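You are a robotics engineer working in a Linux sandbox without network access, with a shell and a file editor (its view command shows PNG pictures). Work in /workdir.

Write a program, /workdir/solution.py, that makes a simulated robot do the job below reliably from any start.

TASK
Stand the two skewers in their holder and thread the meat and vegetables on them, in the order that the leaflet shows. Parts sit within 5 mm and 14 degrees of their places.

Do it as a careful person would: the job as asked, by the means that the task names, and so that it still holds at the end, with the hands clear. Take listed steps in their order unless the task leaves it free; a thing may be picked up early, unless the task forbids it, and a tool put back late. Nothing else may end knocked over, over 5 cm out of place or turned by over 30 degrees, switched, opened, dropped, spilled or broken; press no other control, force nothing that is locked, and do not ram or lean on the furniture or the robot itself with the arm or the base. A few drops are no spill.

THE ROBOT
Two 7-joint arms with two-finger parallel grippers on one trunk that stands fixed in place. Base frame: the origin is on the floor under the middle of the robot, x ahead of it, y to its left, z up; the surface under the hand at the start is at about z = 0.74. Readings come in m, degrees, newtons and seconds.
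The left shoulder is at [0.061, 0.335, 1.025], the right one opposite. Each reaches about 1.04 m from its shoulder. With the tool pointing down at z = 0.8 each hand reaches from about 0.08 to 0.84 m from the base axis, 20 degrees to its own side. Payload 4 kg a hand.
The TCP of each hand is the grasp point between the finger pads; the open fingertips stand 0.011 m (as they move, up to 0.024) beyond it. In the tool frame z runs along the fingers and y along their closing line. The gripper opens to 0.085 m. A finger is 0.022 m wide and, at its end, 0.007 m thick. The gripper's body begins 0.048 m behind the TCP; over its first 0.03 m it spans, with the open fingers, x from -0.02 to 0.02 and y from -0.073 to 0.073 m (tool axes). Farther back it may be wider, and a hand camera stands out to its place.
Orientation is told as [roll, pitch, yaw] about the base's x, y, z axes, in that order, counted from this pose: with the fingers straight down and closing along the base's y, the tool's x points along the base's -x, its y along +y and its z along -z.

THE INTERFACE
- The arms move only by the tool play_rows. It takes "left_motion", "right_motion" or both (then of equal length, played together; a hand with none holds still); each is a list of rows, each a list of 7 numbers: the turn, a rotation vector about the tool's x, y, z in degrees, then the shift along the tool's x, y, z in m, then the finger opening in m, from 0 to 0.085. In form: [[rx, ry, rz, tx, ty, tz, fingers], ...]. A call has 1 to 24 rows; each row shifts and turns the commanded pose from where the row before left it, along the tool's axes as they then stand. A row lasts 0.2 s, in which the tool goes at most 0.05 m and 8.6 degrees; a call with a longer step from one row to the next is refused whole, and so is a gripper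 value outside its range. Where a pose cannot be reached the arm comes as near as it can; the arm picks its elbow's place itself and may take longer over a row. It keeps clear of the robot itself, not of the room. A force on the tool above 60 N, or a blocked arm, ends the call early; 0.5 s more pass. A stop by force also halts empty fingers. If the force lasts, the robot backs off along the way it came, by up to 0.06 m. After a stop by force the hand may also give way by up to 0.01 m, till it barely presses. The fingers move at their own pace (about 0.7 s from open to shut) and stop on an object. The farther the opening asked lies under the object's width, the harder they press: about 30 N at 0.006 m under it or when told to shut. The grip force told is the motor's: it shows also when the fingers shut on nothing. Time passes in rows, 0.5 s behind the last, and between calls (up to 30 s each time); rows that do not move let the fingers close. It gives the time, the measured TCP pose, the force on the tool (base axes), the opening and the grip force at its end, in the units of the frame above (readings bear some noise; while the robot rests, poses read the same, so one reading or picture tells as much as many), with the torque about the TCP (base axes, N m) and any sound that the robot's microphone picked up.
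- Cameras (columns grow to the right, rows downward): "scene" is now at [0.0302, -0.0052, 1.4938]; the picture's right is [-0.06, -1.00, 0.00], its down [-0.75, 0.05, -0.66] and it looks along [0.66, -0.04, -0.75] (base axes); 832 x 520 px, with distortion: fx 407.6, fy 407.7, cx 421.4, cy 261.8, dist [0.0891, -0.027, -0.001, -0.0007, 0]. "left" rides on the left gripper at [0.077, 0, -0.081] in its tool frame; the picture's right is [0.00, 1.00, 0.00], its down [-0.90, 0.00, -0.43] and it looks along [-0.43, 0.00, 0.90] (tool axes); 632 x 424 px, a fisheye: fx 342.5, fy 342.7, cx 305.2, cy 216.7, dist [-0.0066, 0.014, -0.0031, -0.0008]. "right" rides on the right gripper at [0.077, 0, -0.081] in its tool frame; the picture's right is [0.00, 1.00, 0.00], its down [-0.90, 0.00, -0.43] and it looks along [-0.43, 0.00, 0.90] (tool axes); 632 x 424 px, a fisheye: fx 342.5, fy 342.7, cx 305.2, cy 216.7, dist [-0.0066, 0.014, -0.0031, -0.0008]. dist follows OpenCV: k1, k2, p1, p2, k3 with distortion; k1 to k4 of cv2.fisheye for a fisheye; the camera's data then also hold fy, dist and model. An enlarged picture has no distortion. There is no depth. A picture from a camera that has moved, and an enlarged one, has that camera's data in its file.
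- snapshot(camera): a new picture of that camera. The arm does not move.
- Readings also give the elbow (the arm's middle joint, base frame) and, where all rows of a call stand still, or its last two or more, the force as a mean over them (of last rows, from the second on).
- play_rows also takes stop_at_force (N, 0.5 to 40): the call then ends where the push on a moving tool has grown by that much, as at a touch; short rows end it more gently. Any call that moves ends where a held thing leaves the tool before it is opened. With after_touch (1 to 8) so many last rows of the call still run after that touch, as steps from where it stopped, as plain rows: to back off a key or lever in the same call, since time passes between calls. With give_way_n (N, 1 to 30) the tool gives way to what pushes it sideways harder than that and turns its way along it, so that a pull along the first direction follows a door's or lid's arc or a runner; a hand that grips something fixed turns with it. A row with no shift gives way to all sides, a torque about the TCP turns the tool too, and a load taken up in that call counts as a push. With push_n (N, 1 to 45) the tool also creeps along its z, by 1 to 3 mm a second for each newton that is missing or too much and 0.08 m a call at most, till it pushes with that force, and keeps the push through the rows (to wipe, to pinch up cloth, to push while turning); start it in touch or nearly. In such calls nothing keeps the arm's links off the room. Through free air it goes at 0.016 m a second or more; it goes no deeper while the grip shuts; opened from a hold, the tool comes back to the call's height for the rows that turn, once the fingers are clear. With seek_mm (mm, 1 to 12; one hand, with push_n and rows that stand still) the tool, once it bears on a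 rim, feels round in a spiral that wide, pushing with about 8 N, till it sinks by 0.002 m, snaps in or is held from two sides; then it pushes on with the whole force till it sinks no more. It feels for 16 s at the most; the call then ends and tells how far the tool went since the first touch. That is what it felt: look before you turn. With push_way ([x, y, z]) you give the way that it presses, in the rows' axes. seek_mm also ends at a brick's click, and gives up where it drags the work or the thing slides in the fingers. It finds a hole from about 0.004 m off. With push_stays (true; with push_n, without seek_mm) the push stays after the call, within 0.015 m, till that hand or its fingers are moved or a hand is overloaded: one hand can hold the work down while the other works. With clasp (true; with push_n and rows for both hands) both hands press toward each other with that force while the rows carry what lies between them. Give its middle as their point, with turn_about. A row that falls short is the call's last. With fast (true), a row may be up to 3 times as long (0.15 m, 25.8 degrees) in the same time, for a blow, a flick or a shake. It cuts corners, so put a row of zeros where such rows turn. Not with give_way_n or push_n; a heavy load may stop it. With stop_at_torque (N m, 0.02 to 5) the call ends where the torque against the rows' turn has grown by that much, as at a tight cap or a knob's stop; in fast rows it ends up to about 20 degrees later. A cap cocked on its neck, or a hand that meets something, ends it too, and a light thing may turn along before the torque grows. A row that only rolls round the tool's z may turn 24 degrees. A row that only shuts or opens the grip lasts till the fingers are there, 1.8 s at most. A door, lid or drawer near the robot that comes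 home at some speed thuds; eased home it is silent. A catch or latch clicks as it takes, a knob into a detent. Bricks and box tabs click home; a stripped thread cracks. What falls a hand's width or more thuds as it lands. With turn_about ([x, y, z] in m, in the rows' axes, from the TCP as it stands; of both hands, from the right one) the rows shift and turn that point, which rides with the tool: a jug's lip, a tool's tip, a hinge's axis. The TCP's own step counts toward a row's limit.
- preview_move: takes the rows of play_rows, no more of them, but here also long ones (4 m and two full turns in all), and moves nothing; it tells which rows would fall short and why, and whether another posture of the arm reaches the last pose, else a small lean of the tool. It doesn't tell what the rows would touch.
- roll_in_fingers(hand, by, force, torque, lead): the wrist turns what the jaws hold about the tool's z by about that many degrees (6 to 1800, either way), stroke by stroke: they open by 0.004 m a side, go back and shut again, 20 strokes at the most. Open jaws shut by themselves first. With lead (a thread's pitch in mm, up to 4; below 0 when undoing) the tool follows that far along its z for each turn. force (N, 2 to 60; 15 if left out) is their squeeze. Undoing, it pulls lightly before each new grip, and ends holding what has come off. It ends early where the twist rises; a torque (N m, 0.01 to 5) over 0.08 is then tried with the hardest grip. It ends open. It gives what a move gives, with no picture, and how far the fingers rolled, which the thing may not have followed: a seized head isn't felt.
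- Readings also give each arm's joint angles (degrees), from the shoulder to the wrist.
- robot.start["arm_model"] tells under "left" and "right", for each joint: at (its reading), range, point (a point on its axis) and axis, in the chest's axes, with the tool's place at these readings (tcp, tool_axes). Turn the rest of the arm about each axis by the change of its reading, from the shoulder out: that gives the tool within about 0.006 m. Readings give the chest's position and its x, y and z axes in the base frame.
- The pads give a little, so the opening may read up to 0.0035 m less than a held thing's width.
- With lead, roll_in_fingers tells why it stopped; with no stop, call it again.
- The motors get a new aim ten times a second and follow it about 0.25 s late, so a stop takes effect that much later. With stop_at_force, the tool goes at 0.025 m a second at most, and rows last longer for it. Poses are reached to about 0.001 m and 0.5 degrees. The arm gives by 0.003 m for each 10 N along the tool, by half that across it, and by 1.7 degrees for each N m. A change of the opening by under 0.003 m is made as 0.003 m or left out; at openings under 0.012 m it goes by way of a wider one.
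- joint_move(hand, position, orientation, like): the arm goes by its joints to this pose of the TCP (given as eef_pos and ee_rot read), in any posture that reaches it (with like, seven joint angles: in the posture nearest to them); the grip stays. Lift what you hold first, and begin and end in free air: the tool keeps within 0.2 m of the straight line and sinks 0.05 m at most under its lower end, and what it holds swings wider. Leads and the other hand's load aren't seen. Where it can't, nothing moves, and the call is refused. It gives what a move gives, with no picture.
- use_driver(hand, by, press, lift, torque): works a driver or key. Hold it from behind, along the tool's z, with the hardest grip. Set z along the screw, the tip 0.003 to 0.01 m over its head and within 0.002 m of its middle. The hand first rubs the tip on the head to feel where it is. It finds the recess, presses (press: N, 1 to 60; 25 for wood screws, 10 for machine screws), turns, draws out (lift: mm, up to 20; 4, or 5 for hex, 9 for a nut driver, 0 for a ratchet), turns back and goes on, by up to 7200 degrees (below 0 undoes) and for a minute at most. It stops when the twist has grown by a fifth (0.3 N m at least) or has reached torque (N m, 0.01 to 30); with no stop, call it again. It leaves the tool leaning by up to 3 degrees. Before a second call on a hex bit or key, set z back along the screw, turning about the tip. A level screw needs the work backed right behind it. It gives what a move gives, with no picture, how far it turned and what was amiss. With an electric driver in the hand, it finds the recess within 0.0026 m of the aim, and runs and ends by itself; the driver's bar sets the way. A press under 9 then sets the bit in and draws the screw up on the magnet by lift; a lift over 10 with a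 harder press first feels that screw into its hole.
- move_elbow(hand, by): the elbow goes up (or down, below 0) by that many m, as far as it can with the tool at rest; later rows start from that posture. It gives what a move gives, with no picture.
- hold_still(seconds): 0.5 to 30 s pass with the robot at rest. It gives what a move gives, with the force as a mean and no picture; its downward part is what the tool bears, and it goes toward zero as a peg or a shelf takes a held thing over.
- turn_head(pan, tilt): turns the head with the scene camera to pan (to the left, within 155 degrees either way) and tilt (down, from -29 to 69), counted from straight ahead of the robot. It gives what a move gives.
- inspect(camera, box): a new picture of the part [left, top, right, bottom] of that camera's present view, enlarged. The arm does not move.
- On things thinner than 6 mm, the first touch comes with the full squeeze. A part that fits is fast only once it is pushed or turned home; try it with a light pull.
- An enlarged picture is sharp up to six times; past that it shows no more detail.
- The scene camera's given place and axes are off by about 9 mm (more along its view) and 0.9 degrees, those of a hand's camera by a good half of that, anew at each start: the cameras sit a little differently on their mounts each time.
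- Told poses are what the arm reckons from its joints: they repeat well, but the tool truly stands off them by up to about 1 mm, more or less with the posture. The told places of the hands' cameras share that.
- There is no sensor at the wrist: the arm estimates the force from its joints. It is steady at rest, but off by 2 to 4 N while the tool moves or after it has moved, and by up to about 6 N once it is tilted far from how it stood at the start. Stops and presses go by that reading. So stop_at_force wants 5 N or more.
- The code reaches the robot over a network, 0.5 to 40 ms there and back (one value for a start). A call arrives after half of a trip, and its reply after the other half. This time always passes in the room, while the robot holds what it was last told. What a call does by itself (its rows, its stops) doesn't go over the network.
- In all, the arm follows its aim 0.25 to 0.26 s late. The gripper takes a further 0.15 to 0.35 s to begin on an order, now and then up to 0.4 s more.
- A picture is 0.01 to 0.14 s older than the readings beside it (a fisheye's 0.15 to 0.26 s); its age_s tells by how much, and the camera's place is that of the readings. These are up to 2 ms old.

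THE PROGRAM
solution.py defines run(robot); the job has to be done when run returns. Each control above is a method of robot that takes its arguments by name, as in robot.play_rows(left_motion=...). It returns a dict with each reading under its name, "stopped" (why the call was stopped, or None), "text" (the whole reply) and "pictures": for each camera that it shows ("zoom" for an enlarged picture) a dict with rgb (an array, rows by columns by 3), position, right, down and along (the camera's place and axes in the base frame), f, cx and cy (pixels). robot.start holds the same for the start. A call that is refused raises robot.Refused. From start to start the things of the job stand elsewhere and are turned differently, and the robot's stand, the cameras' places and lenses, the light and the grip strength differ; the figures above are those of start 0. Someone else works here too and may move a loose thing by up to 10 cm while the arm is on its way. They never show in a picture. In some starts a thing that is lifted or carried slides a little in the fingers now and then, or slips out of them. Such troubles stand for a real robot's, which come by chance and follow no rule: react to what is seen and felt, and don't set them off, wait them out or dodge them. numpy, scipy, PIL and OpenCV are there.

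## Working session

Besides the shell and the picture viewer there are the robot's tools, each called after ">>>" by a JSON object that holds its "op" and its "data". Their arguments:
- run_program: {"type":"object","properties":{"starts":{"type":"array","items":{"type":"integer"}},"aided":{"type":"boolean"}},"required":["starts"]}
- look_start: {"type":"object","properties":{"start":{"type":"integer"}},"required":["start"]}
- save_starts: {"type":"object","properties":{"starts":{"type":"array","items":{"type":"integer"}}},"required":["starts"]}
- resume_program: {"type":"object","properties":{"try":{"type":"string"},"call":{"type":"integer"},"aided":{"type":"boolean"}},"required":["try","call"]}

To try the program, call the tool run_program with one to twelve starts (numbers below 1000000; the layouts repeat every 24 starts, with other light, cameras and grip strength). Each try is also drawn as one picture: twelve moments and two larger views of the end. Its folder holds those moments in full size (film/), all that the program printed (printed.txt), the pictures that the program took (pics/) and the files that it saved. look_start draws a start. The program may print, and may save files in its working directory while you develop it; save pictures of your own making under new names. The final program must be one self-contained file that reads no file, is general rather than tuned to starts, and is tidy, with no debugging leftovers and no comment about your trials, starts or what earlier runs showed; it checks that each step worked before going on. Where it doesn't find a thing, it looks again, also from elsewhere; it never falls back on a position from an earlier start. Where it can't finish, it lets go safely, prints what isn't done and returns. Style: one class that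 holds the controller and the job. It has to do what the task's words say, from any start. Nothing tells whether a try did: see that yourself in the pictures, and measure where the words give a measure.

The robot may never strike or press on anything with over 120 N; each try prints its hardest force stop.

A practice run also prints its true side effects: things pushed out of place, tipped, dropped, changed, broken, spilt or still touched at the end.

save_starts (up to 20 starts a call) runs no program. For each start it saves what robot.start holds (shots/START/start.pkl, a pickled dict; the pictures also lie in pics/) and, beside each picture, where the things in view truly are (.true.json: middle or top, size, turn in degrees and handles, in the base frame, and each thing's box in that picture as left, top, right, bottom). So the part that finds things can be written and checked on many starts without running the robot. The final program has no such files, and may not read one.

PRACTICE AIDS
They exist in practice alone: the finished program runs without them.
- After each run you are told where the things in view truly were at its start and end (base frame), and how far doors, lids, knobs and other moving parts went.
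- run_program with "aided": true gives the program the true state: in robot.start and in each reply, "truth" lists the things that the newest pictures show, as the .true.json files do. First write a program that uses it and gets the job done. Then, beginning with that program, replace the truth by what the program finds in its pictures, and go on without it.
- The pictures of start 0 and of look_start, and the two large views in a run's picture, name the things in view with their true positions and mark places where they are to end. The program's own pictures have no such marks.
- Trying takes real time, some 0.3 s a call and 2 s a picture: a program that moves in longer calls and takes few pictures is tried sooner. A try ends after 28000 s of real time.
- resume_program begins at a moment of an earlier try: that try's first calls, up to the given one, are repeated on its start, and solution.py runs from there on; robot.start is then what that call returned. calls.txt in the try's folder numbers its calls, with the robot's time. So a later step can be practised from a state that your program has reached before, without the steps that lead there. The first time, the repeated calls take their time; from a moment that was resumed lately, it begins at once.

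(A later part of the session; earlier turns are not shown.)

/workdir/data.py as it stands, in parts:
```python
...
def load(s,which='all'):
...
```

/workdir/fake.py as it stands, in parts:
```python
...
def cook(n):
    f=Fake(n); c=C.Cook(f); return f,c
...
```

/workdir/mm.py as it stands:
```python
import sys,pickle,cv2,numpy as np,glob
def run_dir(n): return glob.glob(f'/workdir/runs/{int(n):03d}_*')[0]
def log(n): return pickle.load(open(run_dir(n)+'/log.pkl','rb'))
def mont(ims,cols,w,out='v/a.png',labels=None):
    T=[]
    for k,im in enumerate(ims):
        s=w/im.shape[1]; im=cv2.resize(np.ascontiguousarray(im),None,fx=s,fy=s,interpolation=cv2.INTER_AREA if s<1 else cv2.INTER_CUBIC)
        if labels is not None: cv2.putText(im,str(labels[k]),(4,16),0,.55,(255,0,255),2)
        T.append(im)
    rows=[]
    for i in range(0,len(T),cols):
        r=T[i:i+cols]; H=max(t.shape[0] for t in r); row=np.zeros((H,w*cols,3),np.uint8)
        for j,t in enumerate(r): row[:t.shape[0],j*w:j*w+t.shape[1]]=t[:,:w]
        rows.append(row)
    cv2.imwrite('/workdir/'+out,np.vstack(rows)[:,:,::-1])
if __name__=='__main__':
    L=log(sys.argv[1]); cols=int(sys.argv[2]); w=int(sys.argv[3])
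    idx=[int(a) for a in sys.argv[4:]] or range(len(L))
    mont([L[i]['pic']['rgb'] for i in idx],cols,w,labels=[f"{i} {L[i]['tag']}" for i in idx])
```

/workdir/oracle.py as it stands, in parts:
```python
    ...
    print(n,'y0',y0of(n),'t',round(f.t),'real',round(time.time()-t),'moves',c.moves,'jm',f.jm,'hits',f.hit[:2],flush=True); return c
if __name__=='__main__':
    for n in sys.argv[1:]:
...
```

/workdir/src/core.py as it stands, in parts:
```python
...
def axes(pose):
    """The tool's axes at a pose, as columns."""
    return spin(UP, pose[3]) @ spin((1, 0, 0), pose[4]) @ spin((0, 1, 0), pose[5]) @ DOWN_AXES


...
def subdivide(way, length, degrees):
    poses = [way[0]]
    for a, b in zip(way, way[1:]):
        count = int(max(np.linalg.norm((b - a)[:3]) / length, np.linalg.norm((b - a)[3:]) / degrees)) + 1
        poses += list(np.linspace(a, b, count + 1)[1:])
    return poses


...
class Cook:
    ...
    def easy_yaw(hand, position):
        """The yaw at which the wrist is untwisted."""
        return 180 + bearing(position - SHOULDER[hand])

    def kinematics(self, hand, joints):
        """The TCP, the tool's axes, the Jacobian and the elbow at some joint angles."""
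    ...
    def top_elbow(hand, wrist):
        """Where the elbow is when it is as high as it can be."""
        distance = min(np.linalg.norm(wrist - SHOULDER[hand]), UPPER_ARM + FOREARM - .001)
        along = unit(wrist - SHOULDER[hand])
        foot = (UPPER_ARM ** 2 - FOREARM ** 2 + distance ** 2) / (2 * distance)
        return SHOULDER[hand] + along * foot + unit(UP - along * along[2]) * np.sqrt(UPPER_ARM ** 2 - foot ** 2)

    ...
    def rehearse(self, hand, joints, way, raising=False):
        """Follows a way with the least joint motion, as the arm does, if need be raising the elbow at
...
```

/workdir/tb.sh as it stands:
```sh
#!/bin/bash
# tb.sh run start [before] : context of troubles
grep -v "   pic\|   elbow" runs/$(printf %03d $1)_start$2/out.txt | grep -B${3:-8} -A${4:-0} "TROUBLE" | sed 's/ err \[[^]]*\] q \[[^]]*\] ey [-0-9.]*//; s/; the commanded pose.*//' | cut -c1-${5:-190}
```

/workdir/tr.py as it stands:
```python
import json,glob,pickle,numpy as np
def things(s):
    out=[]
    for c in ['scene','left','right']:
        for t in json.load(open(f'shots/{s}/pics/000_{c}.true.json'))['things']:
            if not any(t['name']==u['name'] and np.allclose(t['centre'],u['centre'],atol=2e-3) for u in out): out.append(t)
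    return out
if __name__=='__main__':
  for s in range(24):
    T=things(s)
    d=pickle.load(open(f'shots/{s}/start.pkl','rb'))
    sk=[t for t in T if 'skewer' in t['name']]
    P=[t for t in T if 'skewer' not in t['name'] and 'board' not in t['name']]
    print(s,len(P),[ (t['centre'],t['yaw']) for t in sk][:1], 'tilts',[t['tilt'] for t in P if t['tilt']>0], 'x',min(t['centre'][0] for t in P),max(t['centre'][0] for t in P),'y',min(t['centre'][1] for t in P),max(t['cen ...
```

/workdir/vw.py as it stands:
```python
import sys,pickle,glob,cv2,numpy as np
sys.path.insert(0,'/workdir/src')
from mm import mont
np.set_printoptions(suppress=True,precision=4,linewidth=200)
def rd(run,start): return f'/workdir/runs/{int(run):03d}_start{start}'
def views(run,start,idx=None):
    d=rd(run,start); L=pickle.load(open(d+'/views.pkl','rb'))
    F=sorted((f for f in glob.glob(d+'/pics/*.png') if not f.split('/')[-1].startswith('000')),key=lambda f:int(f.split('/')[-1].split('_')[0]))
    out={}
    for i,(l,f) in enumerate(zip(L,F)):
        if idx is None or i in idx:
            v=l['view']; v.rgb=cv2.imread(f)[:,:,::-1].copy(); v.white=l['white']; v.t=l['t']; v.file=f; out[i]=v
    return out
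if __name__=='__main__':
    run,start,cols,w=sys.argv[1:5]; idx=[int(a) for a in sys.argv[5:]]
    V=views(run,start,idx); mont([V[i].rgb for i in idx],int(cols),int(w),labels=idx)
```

```bash
cd /workdir && for s in 2 5 17 6; do echo "=== $s"; grep -v "   pic" runs/017_start$s/out.txt | grep -B7 -A5 "!!.*blocked" | sed 's/ err \[[^]]*\]//; s/; the commanded pose.*//' | cut -c1-230; done
```

```text
=== 2
   mv 824 r 1 [670.0 -579.7 1050.0|180 0 22] q [-45  40 -39  60  19  66  13] ey -0.52 g 50.8 0.0 
   elbow 826 right [-35  36 -16  61   1  64  23] [0.2589, -0.4751, 1.3661]
   la[519 168] ch[836 115] ()
826/1318 > examine {kind=lamb centre=[518.6 168.1 754.0]}
   fingers l (0.0850) 0.0852 0.0
   mv 830 l 1 [568.9 246.0 946.9|173 13 39] q [-26  21 -35 124  12  -1 -12] ey 0.40 g 85.2 0.0 
   elbow 833 left [-26  21 -35 123  16  -1 -17] [0.191, 0.4001, 1.4178]
   !! ['the left upper arm leant on something, up to 38 N', 'stops so far: 1', 'stopped in row 4 (left hand): the arm was blocked (upper arm on something outside)
TROUBLE the left arm fell short: stopped in row 4 (left hand): the arm was blocked (upper arm on something outside)
835/1325 > recover
835/1325 > survey lamb
   mv 837 l 1 [670.0 280.3 1050.0|180 0 22] q [-14  30 -34  74  25  59 -22] ey 0.39 g 85.2 0.1 
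   elbow 839 left [ -8  28 -22  75  17  58 -16] [0.255, 0.3621, 1.3959]
=== 5
   fingers l (0.0287) 0.0316 5.6
   fingers l (0.0287) 0.0316 5.8
   mv 165 l 1 [766.6 -52.3 813.9|184 -2 30] q [ 43  68  22  43   1  49 -42] ey 0.07 g 31.6 5.4 
165/315 > put left [566.4 179.4 778.3|110 0 43]
   mv 168 l 1 [640.0 55.7 906.4|150 -1 39] q [ 19  34  -7 104  13   3  -6] ey 0.26 g 31.6 5.3 
   mv 169 l 1 [603.2 117.5 864.8|130 -1 41] q [-20  45 -43 111  32   2  14] ey 0.44 g 31.6 5.4 
   elbow 175 left [-20  45 -42 111  27   1  19] [0.333, 0.4381, 1.3271]
   !! ['the left upper arm leant on something, up to 39 N', 'stops so far: 1', 'stopped in row 5 (left hand): the arm was blocked (upper arm on something outside)
TROUBLE the left arm fell short: stopped in row 5 (left hand): the arm was blocked (upper arm on something outside)
177/334 > recover
   mv 178 l 1 [569.3 161.0 851.5|111 -1 43] q [-41  61 -64 108  38  20  39] ey 0.58 g 31.6 5.7 
178/336 > put left [766.7 -50.8 770.3|185 -2 30]
   mv 182 l 2 [766.8 -52.6 815.3|185 -2 30] q [ 42  68  21  42   3  50 -43] ey 0.07 g 31.6 5.3 
=== 17
263/481 > examine {kind=chicken centre=[682.8 -59.8 753.5]}
   mv 266 l 1 [653.3 13.2 847.0|148 27 9] q [ 18  59   6  54 -36  71  29] ey 0.22 g 84.8 0.0 
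   mv 268 l 1 [589.0 -34.4 827.6|148 -21 26] q [ 69  51  40  92 -16  22   4] ey 0.02 g 84.8 0.1 
   mv 270 l 1 [586.2 22.1 819.7|148 16 43] q [ -1  49 -32 114   2 -18  12] ey 0.34 g 84.8 0.1 
   elbow 273 left [ 11  45 -13 114  33 -22 -27] [0.351, 0.2768, 1.3251]
   mv 274 l 1 [586.1 21.8 940.0|148 15 43] q [ -6  34 -38 110  41   0 -34] ey 0.36 g 84.8 0.0 
   elbow 275 left [ -6  34 -38 110  41   0 -34] [0.292, 0.3601, 1.375]
   !! ['the left upper arm leant on something, up to 35 N', 'stops so far: 1', 'stopped in row 3 (left hand): the arm was blocked (upper arm on something outside)
TROUBLE the left arm fell short: stopped in row 3 (left hand): the arm was blocked (upper arm on something outside)
277/502 > recover
277/502 > survey skewer
   mv 279 l 1 [670.0 229.5 1050.0|180 0 22] q [-13  35 -46  72  36  64 -33] ey 0.39 g 84.8 0.1 
   elbow 281 left [ -2  30 -22  72  19  60 -23] [0.2659, 0.3409, 1.392]
=== 6
   fingers l (0.0386) 0.0384 0.1
   mv 310 l 1 [644.4 198.1 820.5|163 0 60] q [ 10  51   1 128   8 -59  -1] ey 0.28 g 38.4 0.0 
   mv 313 l 1 [644.7 198.2 775.5|163 0 60] q [ 10  59   1 126   8 -66   0] ey 0.27 g 38.4 0.0 
   fingers l (0.0267) 0.0292 4.7
   fingers l (0.0267) 0.0292 4.3
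   slot [9.8 0.6 7.7] change [0.0 0.6 0.0] TRUE [0.656, 0.195, 0.766] yaw 164.0 tilt 0
   mv 316 l 1 [644.4 198.4 820.3|163 0 60] q [ 10  51   1 128   8 -60  -1] ey 0.28 g 29.2 4.5 
   !! ['the left upper arm leant on something, up to 31 N', 'stops so far: 1', 'stopped in row 9 (left hand): the arm was blocked
TROUBLE the left arm fell short: stopped in row 9 (left hand): the arm was blocked
319/565 > recover
   !! ['the left upper arm leant on something, up to 44 N', 'hardest press of base, trunk or arm so far: 44 N', 'stops so far: 1'] F [-1.5, 1.0, -0.6]
   mv 320 l 1 [682.4 82.5 1001.7|126 -1 60] q [-34  60 -75  98  65  14  -3] ey 0.54 g 29.2 3.9 
320/568 > put left [644.4 198.4 776.3|163 0 60]
   !! ['the left upper arm leant on something, up to 57 N', 'hardest press of base, trunk or arm so far: 53 N', 'stops so far: 2', 'stopped in row 1 (left hand): the arm was blocked (upper arm on something outside)
the left arm fell short: stopped in row 1 (left hand): the arm was blocked (upper arm on something outside)
321/569 > survey lamb
   !! ['the left upper arm leant on something, up to 10 N', 'hardest press of base, trunk or arm so far: 53 N', 'stops so far: 2'] F [-2.3, -1.8, 1.0]
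   mv 324 l 1 [670.0 329.7 1050.0|180 0 22] q [-31  38 -59  74  41  65 -27] ey 0.47 g 29.2 4.0 
   elbow 326 left [-16  29 -25  75  16  57 -11] [0.2501, 0.3889, 1.395]
```

```bash
cd /workdir && cat fake.py && cat > jd.py <<'E'
from fake import *
import re,glob,pickle
def data(pat='runs/017_*'):
    D=[]
    for d in sorted(glob.glob(pat)):
        last={}
        for l in open(d+'/out.txt'):
            m=re.match(r'   mv (\d+) (\w) (\d+) \[(.*?)\|(.*?)\] err \[(.*?)\] q \[(.*?)\] ey (\S+).*?(STOP)?\s*$',l)
            if m:
                h='left' if m[2]=='l' else 'right'; goal=np.r_[np.array(m[4].split(),float)/1e3,np.array(m[5].split(),float)]; q=np.array(m[7].split(),float)
                if h in last and m[3]=='1' and not m[9]: D.append(dict(d=d,t=int(m[1]),h=h,q0=last[h][0],p0=last[h][1],p1=goal,q1=q,kind='mv'))
                last[h]=(q,goal)
                if m[9]: del last[h]
                continue
            m=re.match(r'   elbow (\d+) (\w+) \[(.*?)\]',l)
            if m and m[2] in last:
                q=np.array(m[3].split(),float); D.append(dict(d=d,t=int(m[1]),h=m[2],q0=last[m[2]][0],p0=last[m[2]][1],p1=last[m[2]][1],q1=q,kind='el')); last[m[2]]=(q,last[m[2]][1])
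            if 'untwisted' in l or 'TROUBLE' in l: last={}
    return D
def follow(c,h,q,p0,p1,W=np.ones(7),damp=1e-5,L=.03,A=6,it=3):
    path=[q]
    for pose in C.subdivide([p0,p1],L,A)[1:]:
        wanted=C.axes(pose)
        for _ in range(it):
            tcp,R,J,e=c.kinematics(h,q); JW=J/W
            q=q+np.degrees(JW.T@np.linalg.solve(J@JW.T+damp*np.eye(6),np.r_[pose[:3]-tcp,cv2.Rodrigues(wanted@R.T)[0][:,0]]))
        path.append(q)
    return np.array(path)
if __name__=='__main__':
    D=data(); f,c=cook(0); M=[x for x in D if x['kind']=='mv' and np.abs(x['q1']-x['q0']).max()>15]; print(len(D),len(M))
    R=[]
    for x in M:
        P=follow(c,x['h'],x['q0'],x['p0'],x['p1']); x['min6']=np.abs(P[:,5]).min() if P[:,5].min()*P[:,5].max()>0 else 0; x['pred']=P[-1]
        x['de']=np.linalg.norm(c.kinematics(x['h'],P[-1])[3]-c.kinematics(x['h'],x['q1'])[3]); x['dq']=np.abs(P[-1]-x['q1']).max()
    pickle.dump((D,M),open('v/jd.pkl','wb'))
    for lo,hi in ((0,1),(1,10),(10,20),(20,40),(40,200)):
        S=[x for x in M if lo<=x['min6']<hi]; print(lo,hi,len(S),'elbow err mm pct50/90/99/max',np.round(np.percentile([x['de']*1e3 for x in S],[50,90,99,100])),'dq',np.round(np.percentile([x['dq'] for x in S],[50,90,99,100])))
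    for x in sorted(M,key=lambda x:-x['de'])[:14]: print(x['d'][9:],x['t'],x['h'][0],x['q0'].astype(int),x['q1'].astype(int),x['pred'].round().astype(int),round(x['min6']),round(x['de']*1e3))
E
python3 jd.py
```

```text
"""Kinematic stand-in for the robot: no pictures, no contacts."""
import sys,pickle,copy,numpy as np,cv2
sys.path.insert(0,'/workdir/src')
import core as C
from scipy.spatial.transform import Rotation
from tr import things
np.set_printoptions(suppress=True,precision=3,linewidth=200)
class Refused(Exception): pass
class Fake:
    Refused=Refused
    def __init__(s,n,now=None):
        s.start=pickle.load(open(f'/workdir/shots/{n%24}/start.pkl','rb')); s.k=C.Cook(s)
        now=now or s.start
        s.q={h:np.array(now[h+'_joint angles'],float) for h in C.SIDE}; s.t=0; s.w={h:.085 for h in C.SIDE}; s.hit=[]; s.jm=0
    def reply(s):
        r={'t':s.t,'stopped':None,'text':''}
        for h in C.SIDE:
            p,R,J,e=s.k.kinematics(h,s.q[h])
            r.update({h+'_eef_pos':p,h+'_ee_rot':Rotation.from_matrix(R@C.DOWN_AXES).as_euler('xyz',degrees=True),h+'_joint angles':s.q[h].copy(),h+'_elbow':e,h+'_grip_width':max(s.w[h],.006),h+'_grip_force':30. if s.w[h]==0 else 7.,h+'_wrist_force':[0,0,0]})
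        return r
    def track(s,h,p,R,q=None):
        q=s.q[h] if q is None else q
        for _ in range(3):
            tp,tR,J,e=s.k.kinematics(h,q); err=np.r_[p-tp,cv2.Rodrigues(R@tR.T)[0][:,0]]
            q=q+np.degrees(J.T@np.linalg.solve(J@J.T+1e-5*np.eye(6),err))
        return q
    def play_rows(s,left_motion=None,right_motion=None,**k):
        h='left' if left_motion else 'right'; p,R,_,_=s.k.kinematics(h,s.q[h])
        for r in left_motion or right_motion:
            for _ in range(2):
                p=p+R@np.array(r[3:6])/2 if _==0 else p+d; d=R@np.array(r[3:6])/2 if _==0 else d
                R=R@C.spin(r[:3],.5); s.q[h]=s.track(h,p,R)
            lo,hi=np.transpose(s.k.arms[h]['range'])
            if (s.q[h]<lo).any() or (s.q[h]>hi).any(): s.hit.append((h,s.q[h].round()))
            s.w[h]=r[6]; s.t+=.2
        s.t+=.5; return s.reply()
    def move_elbow(s,hand,by):
        h=hand; p,R,J,e=s.k.kinematics(h,s.q[h]); z=e[2]+by; lo,hi=np.transpose(s.k.arms[h]['range'])
        for _ in range(150):
            _,_,J,e=s.k.kinematics(h,s.q[h]); n=np.linalg.svd(J)[2][-1]
            c=[s.track(h,p,R,s.q[h]+n*g) for g in (2,-2)]; c=[q for q in c if (q>lo).all() and (q<hi).all()]
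            if not c: break
            q=min(c,key=lambda q:abs(s.k.kinematics(h,q)[3][2]-z))
            if abs(s.k.kinematics(h,q)[3][2]-z)>abs(e[2]-z)-.0008: break
            s.q[h]=q
        s.t+=1.5; return s.reply()
    def joint_move(s,hand,position,orientation,like):
        R=Rotation.from_euler('xyz',orientation,degrees=True).as_matrix()@C.DOWN_AXES; q=np.array(like,float)
        for _ in range(5): q=s.track(hand,np.array(position),R,q)
        s.q[hand]=q; s.t+=8; s.jm+=1; return s.reply()
    def hold_still(s,seconds): s.t+=seconds; return s.reply()
def y0of(n): return round([t for t in things(n%24) if 'beech' in t['name']][0]['centre'][1]+.003,2)
def cook(n):
    f=Fake(n); c=C.Cook(f); return f,c
def furnish(c,n):
    y0=y0of(n); c.holder=np.array([.72,y0,0.]); c.sockets={h:np.array([.72,y0+.06*s]) for h,s in C.SIDE.items()}
    g=c.ground; g[C.footprint([(.535,y0-.1),(.625,y0-.1),(.625,y0+.1),(.535,y0+.1)])]=C.REST
    for h in C.SIDE: g[C.footprint(c.sockets[h],.0115)]=C.RIM
    g[C.footprint([(.85,y0-.17),(1.1,y0-.17),(1.1,y0+.2),(.85,y0+.2)])]=1.015
def qs(c,h): return str(np.round(c.joints(h)).astype(int))
3353 1481
0 1 212 elbow err mm pct50/90/99/max [  9.  39.  80. 104.] dq [ 4. 13. 28. 67.]
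1 10 113 elbow err mm pct50/90/99/max [ 4. 24. 54. 70.] dq [ 3. 13. 22. 23.]
10 20 103 elbow err mm pct50/90/99/max [  7.  32.  53. 276.] dq [ 2. 12. 19. 86.]
20 40 554 elbow err mm pct50/90/99/max [ 3.  7. 69. 93.] dq [ 1.  2. 23. 32.]
40 200 499 elbow err mm pct50/90/99/max [  3.   7.  79. 131.] dq [ 1.  2. 19. 34.]
start9 326 r [-36  21 -33 125  44 -23 -18] [ -50   79 -101   96   67   40   12] [-40  42 -45  97 128 -32 -74] 12 276
start3 128 r [ -9  56 -21  96  72 -40 -22] [ 57  54  27 105 -45 -38   0] [ 35  52  -7 105 -48 -56  22] 40 131
start21 171 r [ -5  55 -13  96  71 -46 -25] [ 58  55  29 106 -43 -38  -2] [ 39  52   0 105 -48 -53  19] 45 114
start2 201 r [  1  52   2 101  66 -57 -27] [ 58  55  35 112 -30 -38 -16] [ 41  50   9 111 -39 -50   7] 50 108
start17 1174 r [-38  40 -16  54   0  68  27] [ 90  60  33 108 -80 -29  11] [102  69  53 108 -82 -10   3] 0 104
start8 172 r [ 14  54  16  98  63 -64 -34] [ 70  62  50 106 -29 -26 -29] [ 58  55  29 106 -44 -38  -2] 38 93
start10 253 r [ 18  55  23  98  60 -70 -36] [ 72  65  54 106 -27 -26 -34] [ 61  57  34 106 -42 -36  -7] 36 92
start4 582 l [   5   40   11  100  125  -46 -122] [ 48  39  27 114  79 -10 -94] [  29   37    0  113  109    6 -119] 0 86
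start0 227 r [ 18  55  22  98  61 -68 -37] [ 72  64  53 106 -25 -24 -34] [ 62  57  36 105 -42 -34  -8] 34 83
start18 181 r [ 14  54  26 102  60 -72 -35] [ 63  60  48 114 -19 -37 -34] [ 53  53  31 114 -29 -43 -14] 43 80
start9 696 l [-18  28 -21  74  11  57  -2] [ 98  67  50 110 -47 -15 -24] [105  76  64 110  12 -10 -91] 0 80
start10 304 r [  5  52  19 105  62 -69 -30] [ 52  55  39 118 -16 -46 -28] [ 40  50  20 118 -24 -51  -9] 51 79
start8 212 r [  6  52  20 105  61 -71 -30] [ 53  55  39 118 -16 -46 -28] [ 41  50  22 118 -23 -51 -11] 51 79
start9 176 r [ 18  55  17  93  64 -63 -38] [ 77  68  58  99 -31 -16 -34] [ 69  60  42  98 -53 -24  -2] 24 78
```

```bash
cd /workdir && cat > jd2.py <<'E'
from jd import *
D,M=pickle.load(open('v/jd.pkl','rb')); f,c=cook(0)
print(c.arms['left']['range'])
S=[x for x in M if x['min6']<20 and abs(x['q1'][0])<50 and abs(x['q0'][0])<50]; print(len(S))
def ev(tag,**k):
    E=[];Q=[]
    for x in S:
        q=follow(c,x['h'],x['q0'],x['p0'],x['p1'],**k)[-1]; E.append(np.linalg.norm(c.kinematics(x['h'],q)[3]-c.kinematics(x['h'],x['q1'])[3])*1e3); Q.append(np.abs(q-x['q1']).max())
    print(tag,np.round(np.percentile(E,[50,75,90,97,100])),np.round(np.percentile(Q,[50,75,90,97,100])),flush=True)
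ev('base')
ev('L45',L=.045,A=7.5)
ev('L22',L=.0225,A=3.75)
ev('L10',L=.01,A=2,it=2)
ev('d1e-3',damp=1e-3,it=6)
for w in (.7,1.4): ev('wrist%s'%w,W=np.array([1,1,1,1,w,w,w]))
for w in (.7,1.4): ev('q3 %s'%w,W=np.array([1,1,w,1,1,1,1]))
E
python3 jd2.py
```

```text
[[-175.0, 175.0], [-126.0, 126.0], [-175.0, 175.0], [2.0, 145.0], [-175.0, 175.0], [-117.0, 117.0], [-175.0, 175.0]]
232
base [ 4. 10. 25. 39. 86.] [ 3.  6. 10. 16. 30.]
L45 [ 5. 10. 28. 42. 86.] [ 3.  7. 11. 16. 30.]
L22 [ 4.  9. 23. 35. 84.] [ 3.  6. 10. 16. 31.]
L10 [ 4. 10. 21. 36. 83.] [ 2.  6. 10. 15. 32.]
d1e-3 [ 4. 10. 24. 39. 84.] [ 3.  6.  9. 15. 31.]
wrist0.7 [ 8. 18. 36. 66. 83.] [ 6.  9. 13. 17. 31.]
wrist1.4 [ 7. 16. 33. 47. 88.] [ 4.  8. 13. 19. 31.]
q3 0.7 [ 6. 13. 25. 42. 84.] [ 3.  7. 11. 16. 31.]
q3 1.4 [ 6. 13. 27. 50. 88.] [ 4.  7. 10. 15. 29.]
```

```bash
cd /workdir && cat > jd3.py <<'E'
from jd import *
D,M=pickle.load(open('v/jd.pkl','rb')); f,c=cook(0)
E=[x for x in D if x['kind']=='el']; print(len(E))
rows=[]
for x in E:
    h=x['h']; p=x['p0']; top=c.top_elbow(h,p[:3]-C.WRIST*C.axes(p)[:,2])
    e0,e1=c.kinematics(h,x['q0'])[3],c.kinematics(h,x['q1'])[3]
    q=c.rehearse(h,x['q0'],[p],True)
    rows.append((abs(x['q0'][5]),np.linalg.norm(top-e0),np.linalg.norm(top-e1),np.linalg.norm(top-c.kinematics(h,q)[3]) if q is not None else -1,np.abs(q-x['q1']).max() if q is not None else -1,x,q))
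R=np.array([r[:5] for r in rows])
for lo,hi in ((0,10),(10,20),(20,40),(40,200)):
    S=R[(R[:,0]>=lo)&(R[:,0]<hi)]; print(lo,hi,len(S),'left after',np.round(np.percentile(S[:,2]*1e3,[10,50,90,100])),'model',np.round(np.percentile(S[:,3]*1e3,[10,50,90,100])),'dq',np.round(np.percentile(S[:,4],[10,50,90,100])))
for r in sorted(rows,key=lambda r:r[0])[:30]: print(r[5]['q0'].astype(int),r[5]['q1'].astype(int),None if r[6] is None else r[6].round().astype(int),np.round(np.array(r[1:4])*1e3))
E
python3 jd3.py; for s in 0 2 3 4 5 6 8 9 10 17 18 21; do echo $s $(grep -c "> untwist" runs/017_start$s/out.txt) $(grep -c "   elbow" runs/017_start$s/out.txt) $(grep -c "leant" runs/017_start$s/out.txt) $(grep "   mv [0-9]* l" runs/017_start$s/out.txt | sed 's/.* ey //; s/ .*//' | sort -n | tail -1); done
```

```text
272
0 10 13 left after [ 49.  58. 146. 254.] model [31. 35. 38. 39.] dq [  5.   9. 116. 131.]
10 20 17 left after [ 38.  54.  72. 180.] model [32. 35. 39. 40.] dq [ 2.  7. 32. 47.]
20 40 79 left after [39. 50. 65. 69.] model [31. 36. 39. 40.] dq [ 2.  5. 11. 16.]
40 200 163 left after [ 39.  49.  60. 133.] model [28. 35. 39. 70.] dq [ 1.  4.  8. 33.]
[ -6  34 -38 110  41   0 -34] [ -6  34 -38 110  41   0 -34] [ 11  29 -14 110 -90  12  91] [111. 111.  39.]
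[-26  21 -35 124  12  -1 -12] [-26  21 -35 123  16  -1 -17] [-14  19 -18 123 -88   8  86] [71. 71. 37.]
[-37  36 -45 117 -28  -1  67] [-37  36 -44 117 -24  -1  62] [-15  28 -12 118 -92  18 125] [134. 134.  36.]
[  0  37 -32 107  17   2 -12] [ 10  34 -16 108 -80   9  80] [ 14  33 -10 108 -83  12  81] [97. 50. 32.]
[ -4  39 -35 107  19   2 -14] [  8  34 -17 108 -84  10  84] [ 13  34 -10 107 -83  15  81] [113.  52.  30.]
[ -3  39 -35 106  10   2  -5] [  9  35 -16 106 -80  11  79] [ 12  34 -11 106 -79  14  77] [108.  49.  35.]
[-20  45 -43 111  32   2  14] [-20  45 -42 111  27   1  19] [  1  37 -10 112 -91  20 129] [149. 149.  36.]
[-36  41 -34 120   6  -2   7] [-24  36 -18 120  82 -11 -73] [-18  36  -9 120  81 -17 -73] [121.  58.  31.]
[ -4  39 -36 107  23   3 -17] [  9  34 -15 107 -80  12  80] [ 13  34 -10 107 -83  14  81] [113.  48.  32.]
[-11  43 -43 105  10   4  -2] [  5  36 -17 106 -80  16  79] [  8  36 -12 105 -81  19  79] [139.  52.  38.]
[-49  45 -43 116  16   8   0] [-29  37 -13 117 -68  20  78] [-26  37  -9 117 -74  22  83] [154.  44.  33.]
[-36  82 -68 106  58   8  32] [-32  73 -56 106 -59   8 143] [ -4  56  -8 106 -96  50 160] [315. 254.  37.]
[ 68  42  40 111 -15   9   5] [ 56  38  23 110  47  13 -54] [ 49  37  12 111  67  18 -72] [125.  62.  32.]
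[-66  47 -44 121 -48  10  97] [-43  38 -10 121 -82  32 125] [-42  38  -8 121 -81  33 125] [163.  35.  32.]
[ -8  55 -62  84  52  10  -2] [  7  42 -29  84 -73  17 105] [ 16  39 -12  85 -86  25 110] [202.  83.  37.]
[ 48  39  27 114  79 -10 -94] [ 44  38  22 114  75  -7 -89] [ 39  37  14 114  44  -3 -57] [82. 62. 39.]
[ -6  36 -45 107  10 -10  20] [  9  30 -22 107  53 -17 -31] [ 15  29 -13 107  59 -21 -39] [129.  57.  36.]
[-10  27 -46 105  24  11 -19] [  1  23 -29 106 -21  11  23] [ 10  21 -17 106 -41  12  40] [108.  65.  36.]
[ -8  33 -36 105  41 -11 -14] [  6  29 -15 106  61 -19 -40] [  8  29 -13 106  60 -20 -41] [99. 40. 35.]
[ 54  43  43  90  63 -12 -88] [ 43  39  24  89   3  -5 -20] [ 38  38  15  89 -40  -6  27] [123.  62.  38.]
[-47  85 -72 106  52  15  43] [-33  64 -40 107 -71  26 152] [-13  55  -8 108 -89  51 159] [344. 180.  40.]
[-40  39 -27 117 -45  16  59] [-32  36 -16 117 -60  21  72] [-27  35  -9 117 -65  25  75] [93. 53. 33.]
[ 38  19  50 106  86 -16 -94] [ 30  17  39 106  87 -11 -92] [ 21  16  27 106  89  -8 -92] [85. 61. 40.]
[ -1  49 -32 114   2 -18  12] [ 11  45 -13 114  33 -22 -27] [ 15  44  -7 114  41 -24 -37] [123.  54.  31.]
[-14  29 -32 111  63 -18 -33] [ -4  26 -18 112  68 -24 -42] [ -1  26 -15 112  68 -26 -42] [85. 46. 38.]
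[-43  44 -29 114 -58  18  97] [-31  40 -12 114 -74  29 109] [-29  40  -9 114 -74  31 110] [107.  43.  34.]
[-50  50 -36 100 -29  18  71] [-34  45 -10 101 -66  31 100] [-34  45  -9 100 -66  33 100] [127.  35.  34.]
[ 97  66  48 111 -46 -18 -24] [ 76  56  16 110 -63 -41   8] [ 72  55   9 110 -63 -46  12] [207.  57.  33.]
[-40  50 -37 105 -35  19  83] [-25  44 -12 106 -66  32 108] [-23  44  -9 105 -67  35 107] [137.  47.  35.]
[-53  39 -34 113 -22  19  35] [-40  35 -14 113 -50  26  60] [-37  35 -10 113 -55  29  65] [110.  48.  33.]
0 7 21 0 0.50
2 2 26 1 0.47
3 8 14 0 0.50
4 5 18 0 0.49
5 6 21 1 0.58
6 5 30 4 0.54
8 11 19 0 0.49
9 7 25 0 0.54
10 5 22 0 0.46
17 5 50 1 0.42
18 8 19 0 0.54
21 8 21 0 0.48
```

```bash
cd /workdir && ./tb.sh 17 17 3 0 250 | cut -c1-250; echo; ./tb.sh 17 4 3 0 250; for s in 0 6 18; do echo = $s; ./tb.sh 17 $s 5 0 150 | grep -B5 "slipped"; done
```

```text
   mv 93 l 1 [611.7 53.7 837.5|148 35 35] g 84.8 0.1 
   {kind=chicken centre=[675.2 -59.2 755.1] flat=False tilt=80 yaw=14} TRUE [0.676, -0.059, 0.755] err [-0.8 -0.2 0.1] yaw 10.0 tilt 96
93/179 > plan_move {kind=chicken centre=[675.2 -59.2 755.1] flat=False tilt=80 yaw=14} right
TROUBLE there is no way to move the chicken
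--
   mv 157 l 1 [606.5 51.8 835.5|148 34 37] g 84.8 0.1 
   {kind=chicken centre=[675.9 -59.1 753.4] flat=False tilt=84 yaw=11} TRUE [0.676, -0.059, 0.755] err [-0.1 -0.1 -1.6] yaw 10.0 tilt 96
157/294 > plan_move {kind=chicken centre=[675.9 -59.1 753.4] flat=False tilt=84 yaw=11} right
TROUBLE there is no way to move the chicken
--
   mv 178 l 1 [639.2 59.7 847.3|148 40 24] g 84.8 0.0 
   {kind=chicken centre=[675.5 -58.8 755.0] flat=False tilt=84 yaw=10} TRUE [0.676, -0.059, 0.755] err [-0.5 0.2 -0.0] yaw 10.0 tilt 96
180/331 > plan_move {kind=chicken centre=[675.5 -58.8 755.0] flat=False tilt=84 yaw=10} right
TROUBLE there is no way to move the chicken
--
   mv 240 l 1 [612.1 53.8 837.5|148 35 35] g 84.8 0.0 
   {kind=chicken centre=[675.4 -59.4 754.3] flat=False tilt=83 yaw=11} TRUE [0.676, -0.059, 0.755] err [-0.6 -0.4 -0.7] yaw 10.0 tilt 96
240/439 > plan_move {kind=chicken centre=[675.4 -59.4 754.3] flat=False tilt=83 yaw=11} right
TROUBLE there is no way to move the chicken
--
   mv 259 l 1 [626.6 57.7 842.8|148 38 29] g 84.8 0.0 
   {kind=chicken centre=[675.3 -58.7 754.4] flat=False tilt=85 yaw=-168} TRUE [0.676, -0.059, 0.755] err [-0.7 0.3 -0.6] yaw 10.0 tilt 96
259/472 > plan_move {kind=chicken centre=[675.3 -58.7 754.4] flat=False tilt=85 yaw=-168} right
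TROUBLE there is no way to move the chicken
--
   mv 270 l 1 [586.2 22.1 819.7|148 16 43] g 84.8 0.1 
   mv 274 l 1 [586.1 21.8 940.0|148 15 43] g 84.8 0.0 
   !! ['the left upper arm leant on something, up to 35 N', 'stops so far: 1', 'stopped in row 3 (left hand): the arm was blocked (upper arm on something outside)
TROUBLE the left arm fell short: stopped in row 3 (left hand): the arm was blocked (upper arm on something outside)
--
   mv 360 l 4 [632.7 -45.8 813.6|276 -1 -25] g 39.2 0.0 
   !! ['stops so far: 1', 'stopped in row 3 (left hand): the force on the tool changed by as much as was asked
   mv 362 l 1 [633.5 -45.7 768.6|276 -1 -25] g 39.2 0.1 STOP
TROUBLE the fingers met something on their way to the lamb
--
   fingers l (0.0267) 0.0296 4.3
   !! ['stops so far: 1', 'stopped in row 4 (left hand): the held thing left the tool
   fingers l (0.0267) 0.0268 0.0
TROUBLE what the left hand carried slipped out
--
   mv 767 l 1 [646.9 219.6 940.0|244 -0 45] g 28.8 4.8 
   !! ['heard: thud', 'stops so far: 1', 'stopped in row 5 (left hand): the held thing left the tool
   fingers l (0.0265) 0.0264 0.1
TROUBLE what the left hand carried slipped out

   mv 342 l 1 [658.8 74.7 829.6|160 -25 18] g 85.1 0.0 
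   {kind=chicken centre=[745.0 82.9 755.7] flat=False tilt=90 yaw=-169} TRUE [0.746, 0.083, 0.755] err [-1.0 -0.1 0.7] yaw 11.0 tilt 97
342/588 > plan_move {kind=chicken centre=[745.0 82.9 755.7] flat=False tilt=90 yaw=-169} right
TROUBLE there is no way to move the chicken
= 0
   fingers r (0.0300) 0.0324 5.3
   fingers r (0.0300) 0.0324 4.0
   slot [10.5 0.4 6.4] change [0.1 -0.3 0.1] TRUE [0.59, -0.319, 0.767] err [0.5 -0.5 -0.5] yaw -110.0 tilt 0
   !! ['stopped in row 4 (right hand): the held thing left the tool
   fingers r (0.0300) 0.0289 0.1
TROUBLE what the right hand carried slipped out
= 6
   stripe 2.404 [-0.5 0.0 -0.0]
   mv 205 r 1 [603.2 -89.1 775.8|90 0 -20] g 23.9 0.0 
   fingers r (0) 0.006 23.9
   !! ['heard: thud', 'stopped in row 4 (right hand): the held thing left the tool
   fingers r (0) 0.0 20.4
TROUBLE what the right hand carried slipped out
--
   mv 324 l 1 [670.0 329.7 1050.0|180 0 22] g 29.2 4.0 
   la[715 245] la[1039  529] la[517 116] ch[ 631 -362] ch[640 125] ch[ 567 -261] pe[ 688 -422] pe[ 551 -412] on[ 691 -324] to[ 785 -551] ()
326/580 > examine {kind=lamb centre=[516.8 116.3 766.0]}
   !! ['heard: thud', 'hardest press of base, trunk or arm so far: 53 N', 'stops so far: 2'] F [-1.9, -1.6, 0.0]
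   fingers l (0.0850) 0.0851 0.0
TROUBLE what the left hand carried slipped out
--
   fingers r (0.0275) 0.0297 4.2
   slot [8.0 0.3 7.7] change [-0.1 0.7 -0.2] TRUE [0.631, -0.36, 0.766] err [-0.7 0.3 -0.5] yaw 72.0 tilt 0
   mv 660 r 1 [626.9 -369.9 821.0|253 -0 60] g 29.7 4.5 
   !! ['heard: thud', 'hardest press of base, trunk or arm so far: 53 N', 'stops so far: 2', 'stopped in row 7 (right hand): the held thing left the t
   fingers r (0.0275) 0.0271 0.0
TROUBLE what the right hand carried slipped out
= 18
   fingers l (0.0267) 0.0293 4.1
   fingers l (0.0267) 0.0293 3.8
   slot [9.0 0.8 7.4] change [-0.0 0.4 -0.0] TRUE [0.65, 0.19, 0.766] err [-0.0 0.5 -0.0] yaw -70.0 tilt 0
   !! ['stopped in row 4 (left hand): the held thing left the tool
   fingers l (0.0267) 0.0264 0.0
TROUBLE what the left hand carried slipped out
```

```bash
cd /workdir && grep -v "   elbow\|   mv\|fingers\|stripe" runs/017_start17/out.txt | sed -n '20,150p' | grep -v "> survey\|> put\|> recover\|> plan_move\|> examine" | awk '/pic/{printf "p%s ",$2;next}{print}' | cut -c1-215 | head -70
```

```text
p18   holder [ 0.7196 -0.2005  0.1907] {'left': array([ 0.7194, -0.1404]), 'right': array([ 0.7198, -0.2606])} {'left': '[-0.0 -1.0 5.6]', 'right': '[-1.9 2.4 -7.3]', 'scene': '[-2.6 2.0 -11.8]'} {'scene': array([ 0
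p19 p20    la[651 227] la[734 235] la[639 -57] ch[ 747 -186] ch[506  99] ch[683 -60] pe[ 774 -391] pe[ 783 -493] on[ 678 -544] to[ 594 -589] ({middle=[558.7 -121.1 758.0] way=[-11.5 -999.9 0.0]}, {middle=[605.9 -117
p21 p22 p23 p24    {kind=chicken centre=[675.2 -59.2 755.1] flat=False tilt=80 yaw=14} TRUE [0.676, -0.059, 0.755] err [-0.8 -0.2 0.1] yaw 10.0 tilt 96
TROUBLE there is no way to move the chicken
p25 p26    la[651 227] la[734 235] la[639 -57] ch[ 747 -185] ch[506  99] ch[683 -60] pe[ 774 -391] pe[ 783 -493] on[ 678 -544] to[ 594 -589] ({middle=[558.7 -121.0 758.0] way=[-10.1 -999.9 0.0]}, {middle=[605.6 -116
p27 p28    {kind=chicken centre=[743.6 -184.9 759.5] flat=True tilt=0 yaw=25} TRUE [0.744, -0.184, 0.76] err [-0.4 -0.9 -0.5] yaw 24.0 tilt 0
  208 -> ({hand=right pose=[742.3 -182.0 773.4|115 -0 15] width=0.0350 hold=0.0091 put_tilt=15.0000 cost=0.3578}, [651.4 -423.7 780.6|290 0 15])
103/208 > take {kind=chicken centre=[743.6 -184.9 759.5] flat=True tilt=0 yaw=25} {hand=right pose=[742.3 -182.0 773.4|115 -0 15] width=0.0350 hold=0.0091 put_tilt=15.0000 cost=0.3578}
p29 p30 p31    la[651 227] la[735 236] la[638 -57] ch[ 654 -422] ch[506  99] ch[682 -60] pe[ 774 -391] pe[ 783 -493] on[ 678 -544] to[ 594 -589] ({middle=[558.6 -121.0 758.0] way=[-7.8 -1000.0 0.0]}, {middle=[605.4 
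p32 p33 p34 p35    {kind=chicken centre=[675.9 -59.1 753.4] flat=False tilt=84 yaw=11} TRUE [0.676, -0.059, 0.755] err [-0.1 -0.1 -1.6] yaw 10.0 tilt 96
TROUBLE there is no way to move the chicken
p36 p37    la[651 227] la[733 235] la[638 -57] ch[ 654 -422] ch[506  99] ch[683 -60] pe[ 774 -391] pe[ 783 -493] on[ 678 -544] to[ 594 -589] ({middle=[558.7 -121.7 758.0] way=[-6.1 -1000.0 0.0]}, {middle=[605.9 -116
p38 p39 p40 p41    {kind=chicken centre=[675.5 -58.8 755.0] flat=False tilt=84 yaw=10} TRUE [0.676, -0.059, 0.755] err [-0.5 0.2 -0.0] yaw 10.0 tilt 96
TROUBLE there is no way to move the chicken
p42 p43    la[651 227] la[734 235] la[638 -57] ch[ 654 -422] ch[506  99] ch[683 -60] pe[ 774 -391] pe[ 783 -493] on[ 678 -544] to[ 594 -589] ({middle=[558.6 -121.0 758.0] way=[-7.8 -1000.0 0.0]}, {middle=[605.5 -115
184/341 > stand {middle=[558.6 -121.0 758.0] way=[-7.8 -1000.0 0.0]}
p44 p45    {middle=[554.7 -124.0 760.8] way=[12.0 -999.8 -17.4]} [555.4 -183.7 759.7] TRUE [0.556, -0.203, 0.759] err [-0.3 -2.0 0.3] yaw 180.0 tilt 90
191/355 > plan_skewer {middle=[554.7 -124.0 760.8] way=[12.0 -999.8 -17.4]} [555.4 -183.7 759.7]
  355 -> {hand=right socket=left pose=[555.5 -189.4 775.4|91 0 -20] way=[945.5 -0.0 -325.6]}
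p46 209/382 > skewer_in_hand right [0.0 -0.0 16.7] [945.5 -0.0 -325.6]
p47   384 -> ([0.0 -0.0 16.7], [945.5 -0.0 -325.6])
211/388 > insert right [703.6 -140.5 836.4|180 0 71]
   !! ['stopped in row 3 (right hand): the force on the tool changed by as much as was asked; the commanded pose now l'] F [-1.3, 1.4, 0.8]
p48    share 1.00
p49 p50    la[651 227] la[734 235] la[638 -57] ch[ 654 -422] ch[506  99] ch[683 -60] pe[ 774 -391] pe[ 783 -492] on[ 678 -544] to[ 594 -589] ({middle=[605.7 -117.6 758.0] way=[3.8 -1000.0 0.0]})
p51 p52 p53 p54    {kind=chicken centre=[675.4 -59.4 754.3] flat=False tilt=83 yaw=11} TRUE [0.676, -0.059, 0.755] err [-0.6 -0.4 -0.7] yaw 10.0 tilt 96
TROUBLE there is no way to move the chicken
p55 p56    la[651 227] la[733 235] la[639 -57] ch[ 654 -422] ch[506  99] ch[683 -60] pe[ 774 -391] pe[ 783 -493] on[ 678 -544] to[ 594 -589] ({middle=[605.1 -116.5 758.0] way=[14.6 -999.9 0.0]})
p57 p58 p59 p60    {kind=chicken centre=[675.3 -58.7 754.4] flat=False tilt=85 yaw=-168} TRUE [0.676, -0.059, 0.755] err [-0.7 0.3 -0.6] yaw 10.0 tilt 96
TROUBLE there is no way to move the chicken
p61 p62    la[651 227] la[734 235] la[638 -57] ch[ 654 -422] ch[506  99] ch[683 -60] pe[ 774 -391] pe[ 783 -493] on[ 678 -544] to[ 595 -589] ({middle=[605.7 -117.1 758.0] way=[-2.6 -1000.0 0.0]})
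p63 p64 p65    !! ['the left upper arm leant on something, up to 35 N', 'stops so far: 1', 'stopped in row 3 (left hand): the arm was blocked (upper arm on something outside); the commanded pose is now '] F [-0.2, -
TROUBLE the left arm fell short: stopped in row 3 (left hand): the arm was blocked (upper arm on something outside); the commanded pose is now the measured one
p66 p67    la[651 227] la[734 235] la[638 -57] ch[ 654 -422] ch[506  99] ch[683 -60] pe[ 774 -391] pe[ 783 -493] on[ 678 -544] to[ 595 -589] ({middle=[605.6 -117.2 758.0] way=[-13.1 -999.9 0.0]})
281/510 > stand {middle=[605.6 -117.2 758.0] way=[-13.1 -999.9 0.0]}
p68 p69    {middle=[603.2 -124.4 760.9] way=[9.3 -1000.0 -0.4]} [603.7 -183.6 760.8] TRUE [0.604, -0.203, 0.759] err [-0.1 -2.4 1.8] yaw -180.0 tilt 90
289/524 > plan_skewer {middle=[603.2 -124.4 760.9] way=[9.3 -1000.0 -0.4]} [603.7 -183.6 760.8]
  524 -> {hand=right socket=right pose=[603.8 -189.3 776.5|91 0 -20] way=[939.8 -0.0 -341.7]}
p70 306/548 > skewer_in_hand right [-0.0 0.0 16.7] [939.8 -0.0 -341.7]
p71   550 -> ([-0.0 0.0 16.7], [939.8 -0.0 -341.7])
308/554 > insert right [704.1 -260.7 836.7|180 0 70]
   !! ['stops so far: 1', 'stopped in row 3 (right hand): the force on the tool changed by as much as was asked; the commanded pose now l'] F [-0.3, 2.4, 1.1]
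318/569 > untwist right
   untwisted 324 [ -1  15  -1 105  44   0 -44] [709.4 -328.4 1119.2|180 -0 60]
p72    share 1.00
```

```bash
cd /workdir && python3 vw.py 17 17 3 400 21 22 23 24 49 53; grep -v "   elbow\|   mv\|fingers\|stripe\|pic" runs/017_start17/out.txt | awk '$1+0>325 && $1+0<720 || /TROUBLE/' | grep "take\|TROUBLE" | cut -c1-230 | tail -14
```

```text
TROUBLE there is no way to move the chicken
TROUBLE there is no way to move the chicken
TROUBLE the left arm fell short: stopped in row 3 (left hand): the arm was blocked (upper arm on something outside); the commanded pose is now the measured one
350/621 > take {kind=lamb centre=[633.2 -55.8 757.8] flat=False tilt=90 yaw=147} {hand=left pose=[632.3 -45.8 768.6|276 -1 -25] width=0.0296 hold=0.0065 put_tilt=64.5942 cost=2.0253}
377/659 > take {kind=lamb centre=[633.7 -55.8 757.5] flat=False tilt=89 yaw=65} {hand=left pose=[632.5 -44.7 768.6|96 -1 60] width=0.0296 hold=0.0070 put_tilt=-20.0000 cost=2.7308}
TROUBLE what the left hand carried slipped out
406/697 > take {kind=lamb centre=[635.6 -65.8 755.7] flat=False tilt=88 yaw=40} {hand=left pose=[635.3 -54.7 764.5|90 -2 60] width=0.0296 hold=0.0090 put_tilt=-20.0000 cost=3.2736}
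446/751 > take {kind=lamb centre=[646.4 41.1 766.0] flat=True tilt=0 yaw=115} {hand=left pose=[641.7 51.2 775.5|115 0 60] width=0.0296 hold=0.0084}
513/834 > take {kind=chicken centre=[650.0 -421.1 765.5] flat=True tilt=0 yaw=21} {hand=right pose=[639.6 -425.2 775.4|201 0 60] width=0.0304 hold=0.0079}
564/910 > take {kind=onion centre=[674.3 -543.8 761.0] flat=True tilt=0 yaw=104} {hand=right pose=[674.3 -543.8 777.8|284 -0 0] width=0.0304 hold=0.0070 put_tilt=0.0000 cost=0.3750}
612/962 > take {kind=onion centre=[647.6 18.9 761.0] flat=True tilt=0 yaw=157} {hand=left pose=[637.4 23.2 775.4|157 0 60] width=0.0304 hold=0.0040}
665/1042 > take {kind=pepper centre=[771.8 -391.2 750.0] flat=True tilt=0 yaw=17} {hand=right pose=[771.6 -386.2 765.6|272 0 0] width=0.0324 hold=0.0060 put_tilt=0.0000 cost=2.8750}
696/1096 > take {kind=pepper centre=[649.8 -421.4 762.0] flat=True tilt=0 yaw=60} {hand=right pose=[644.4 -430.9 775.4|240 0 60] width=0.0322 hold=0.0049}
TROUBLE what the left hand carried slipped out
```

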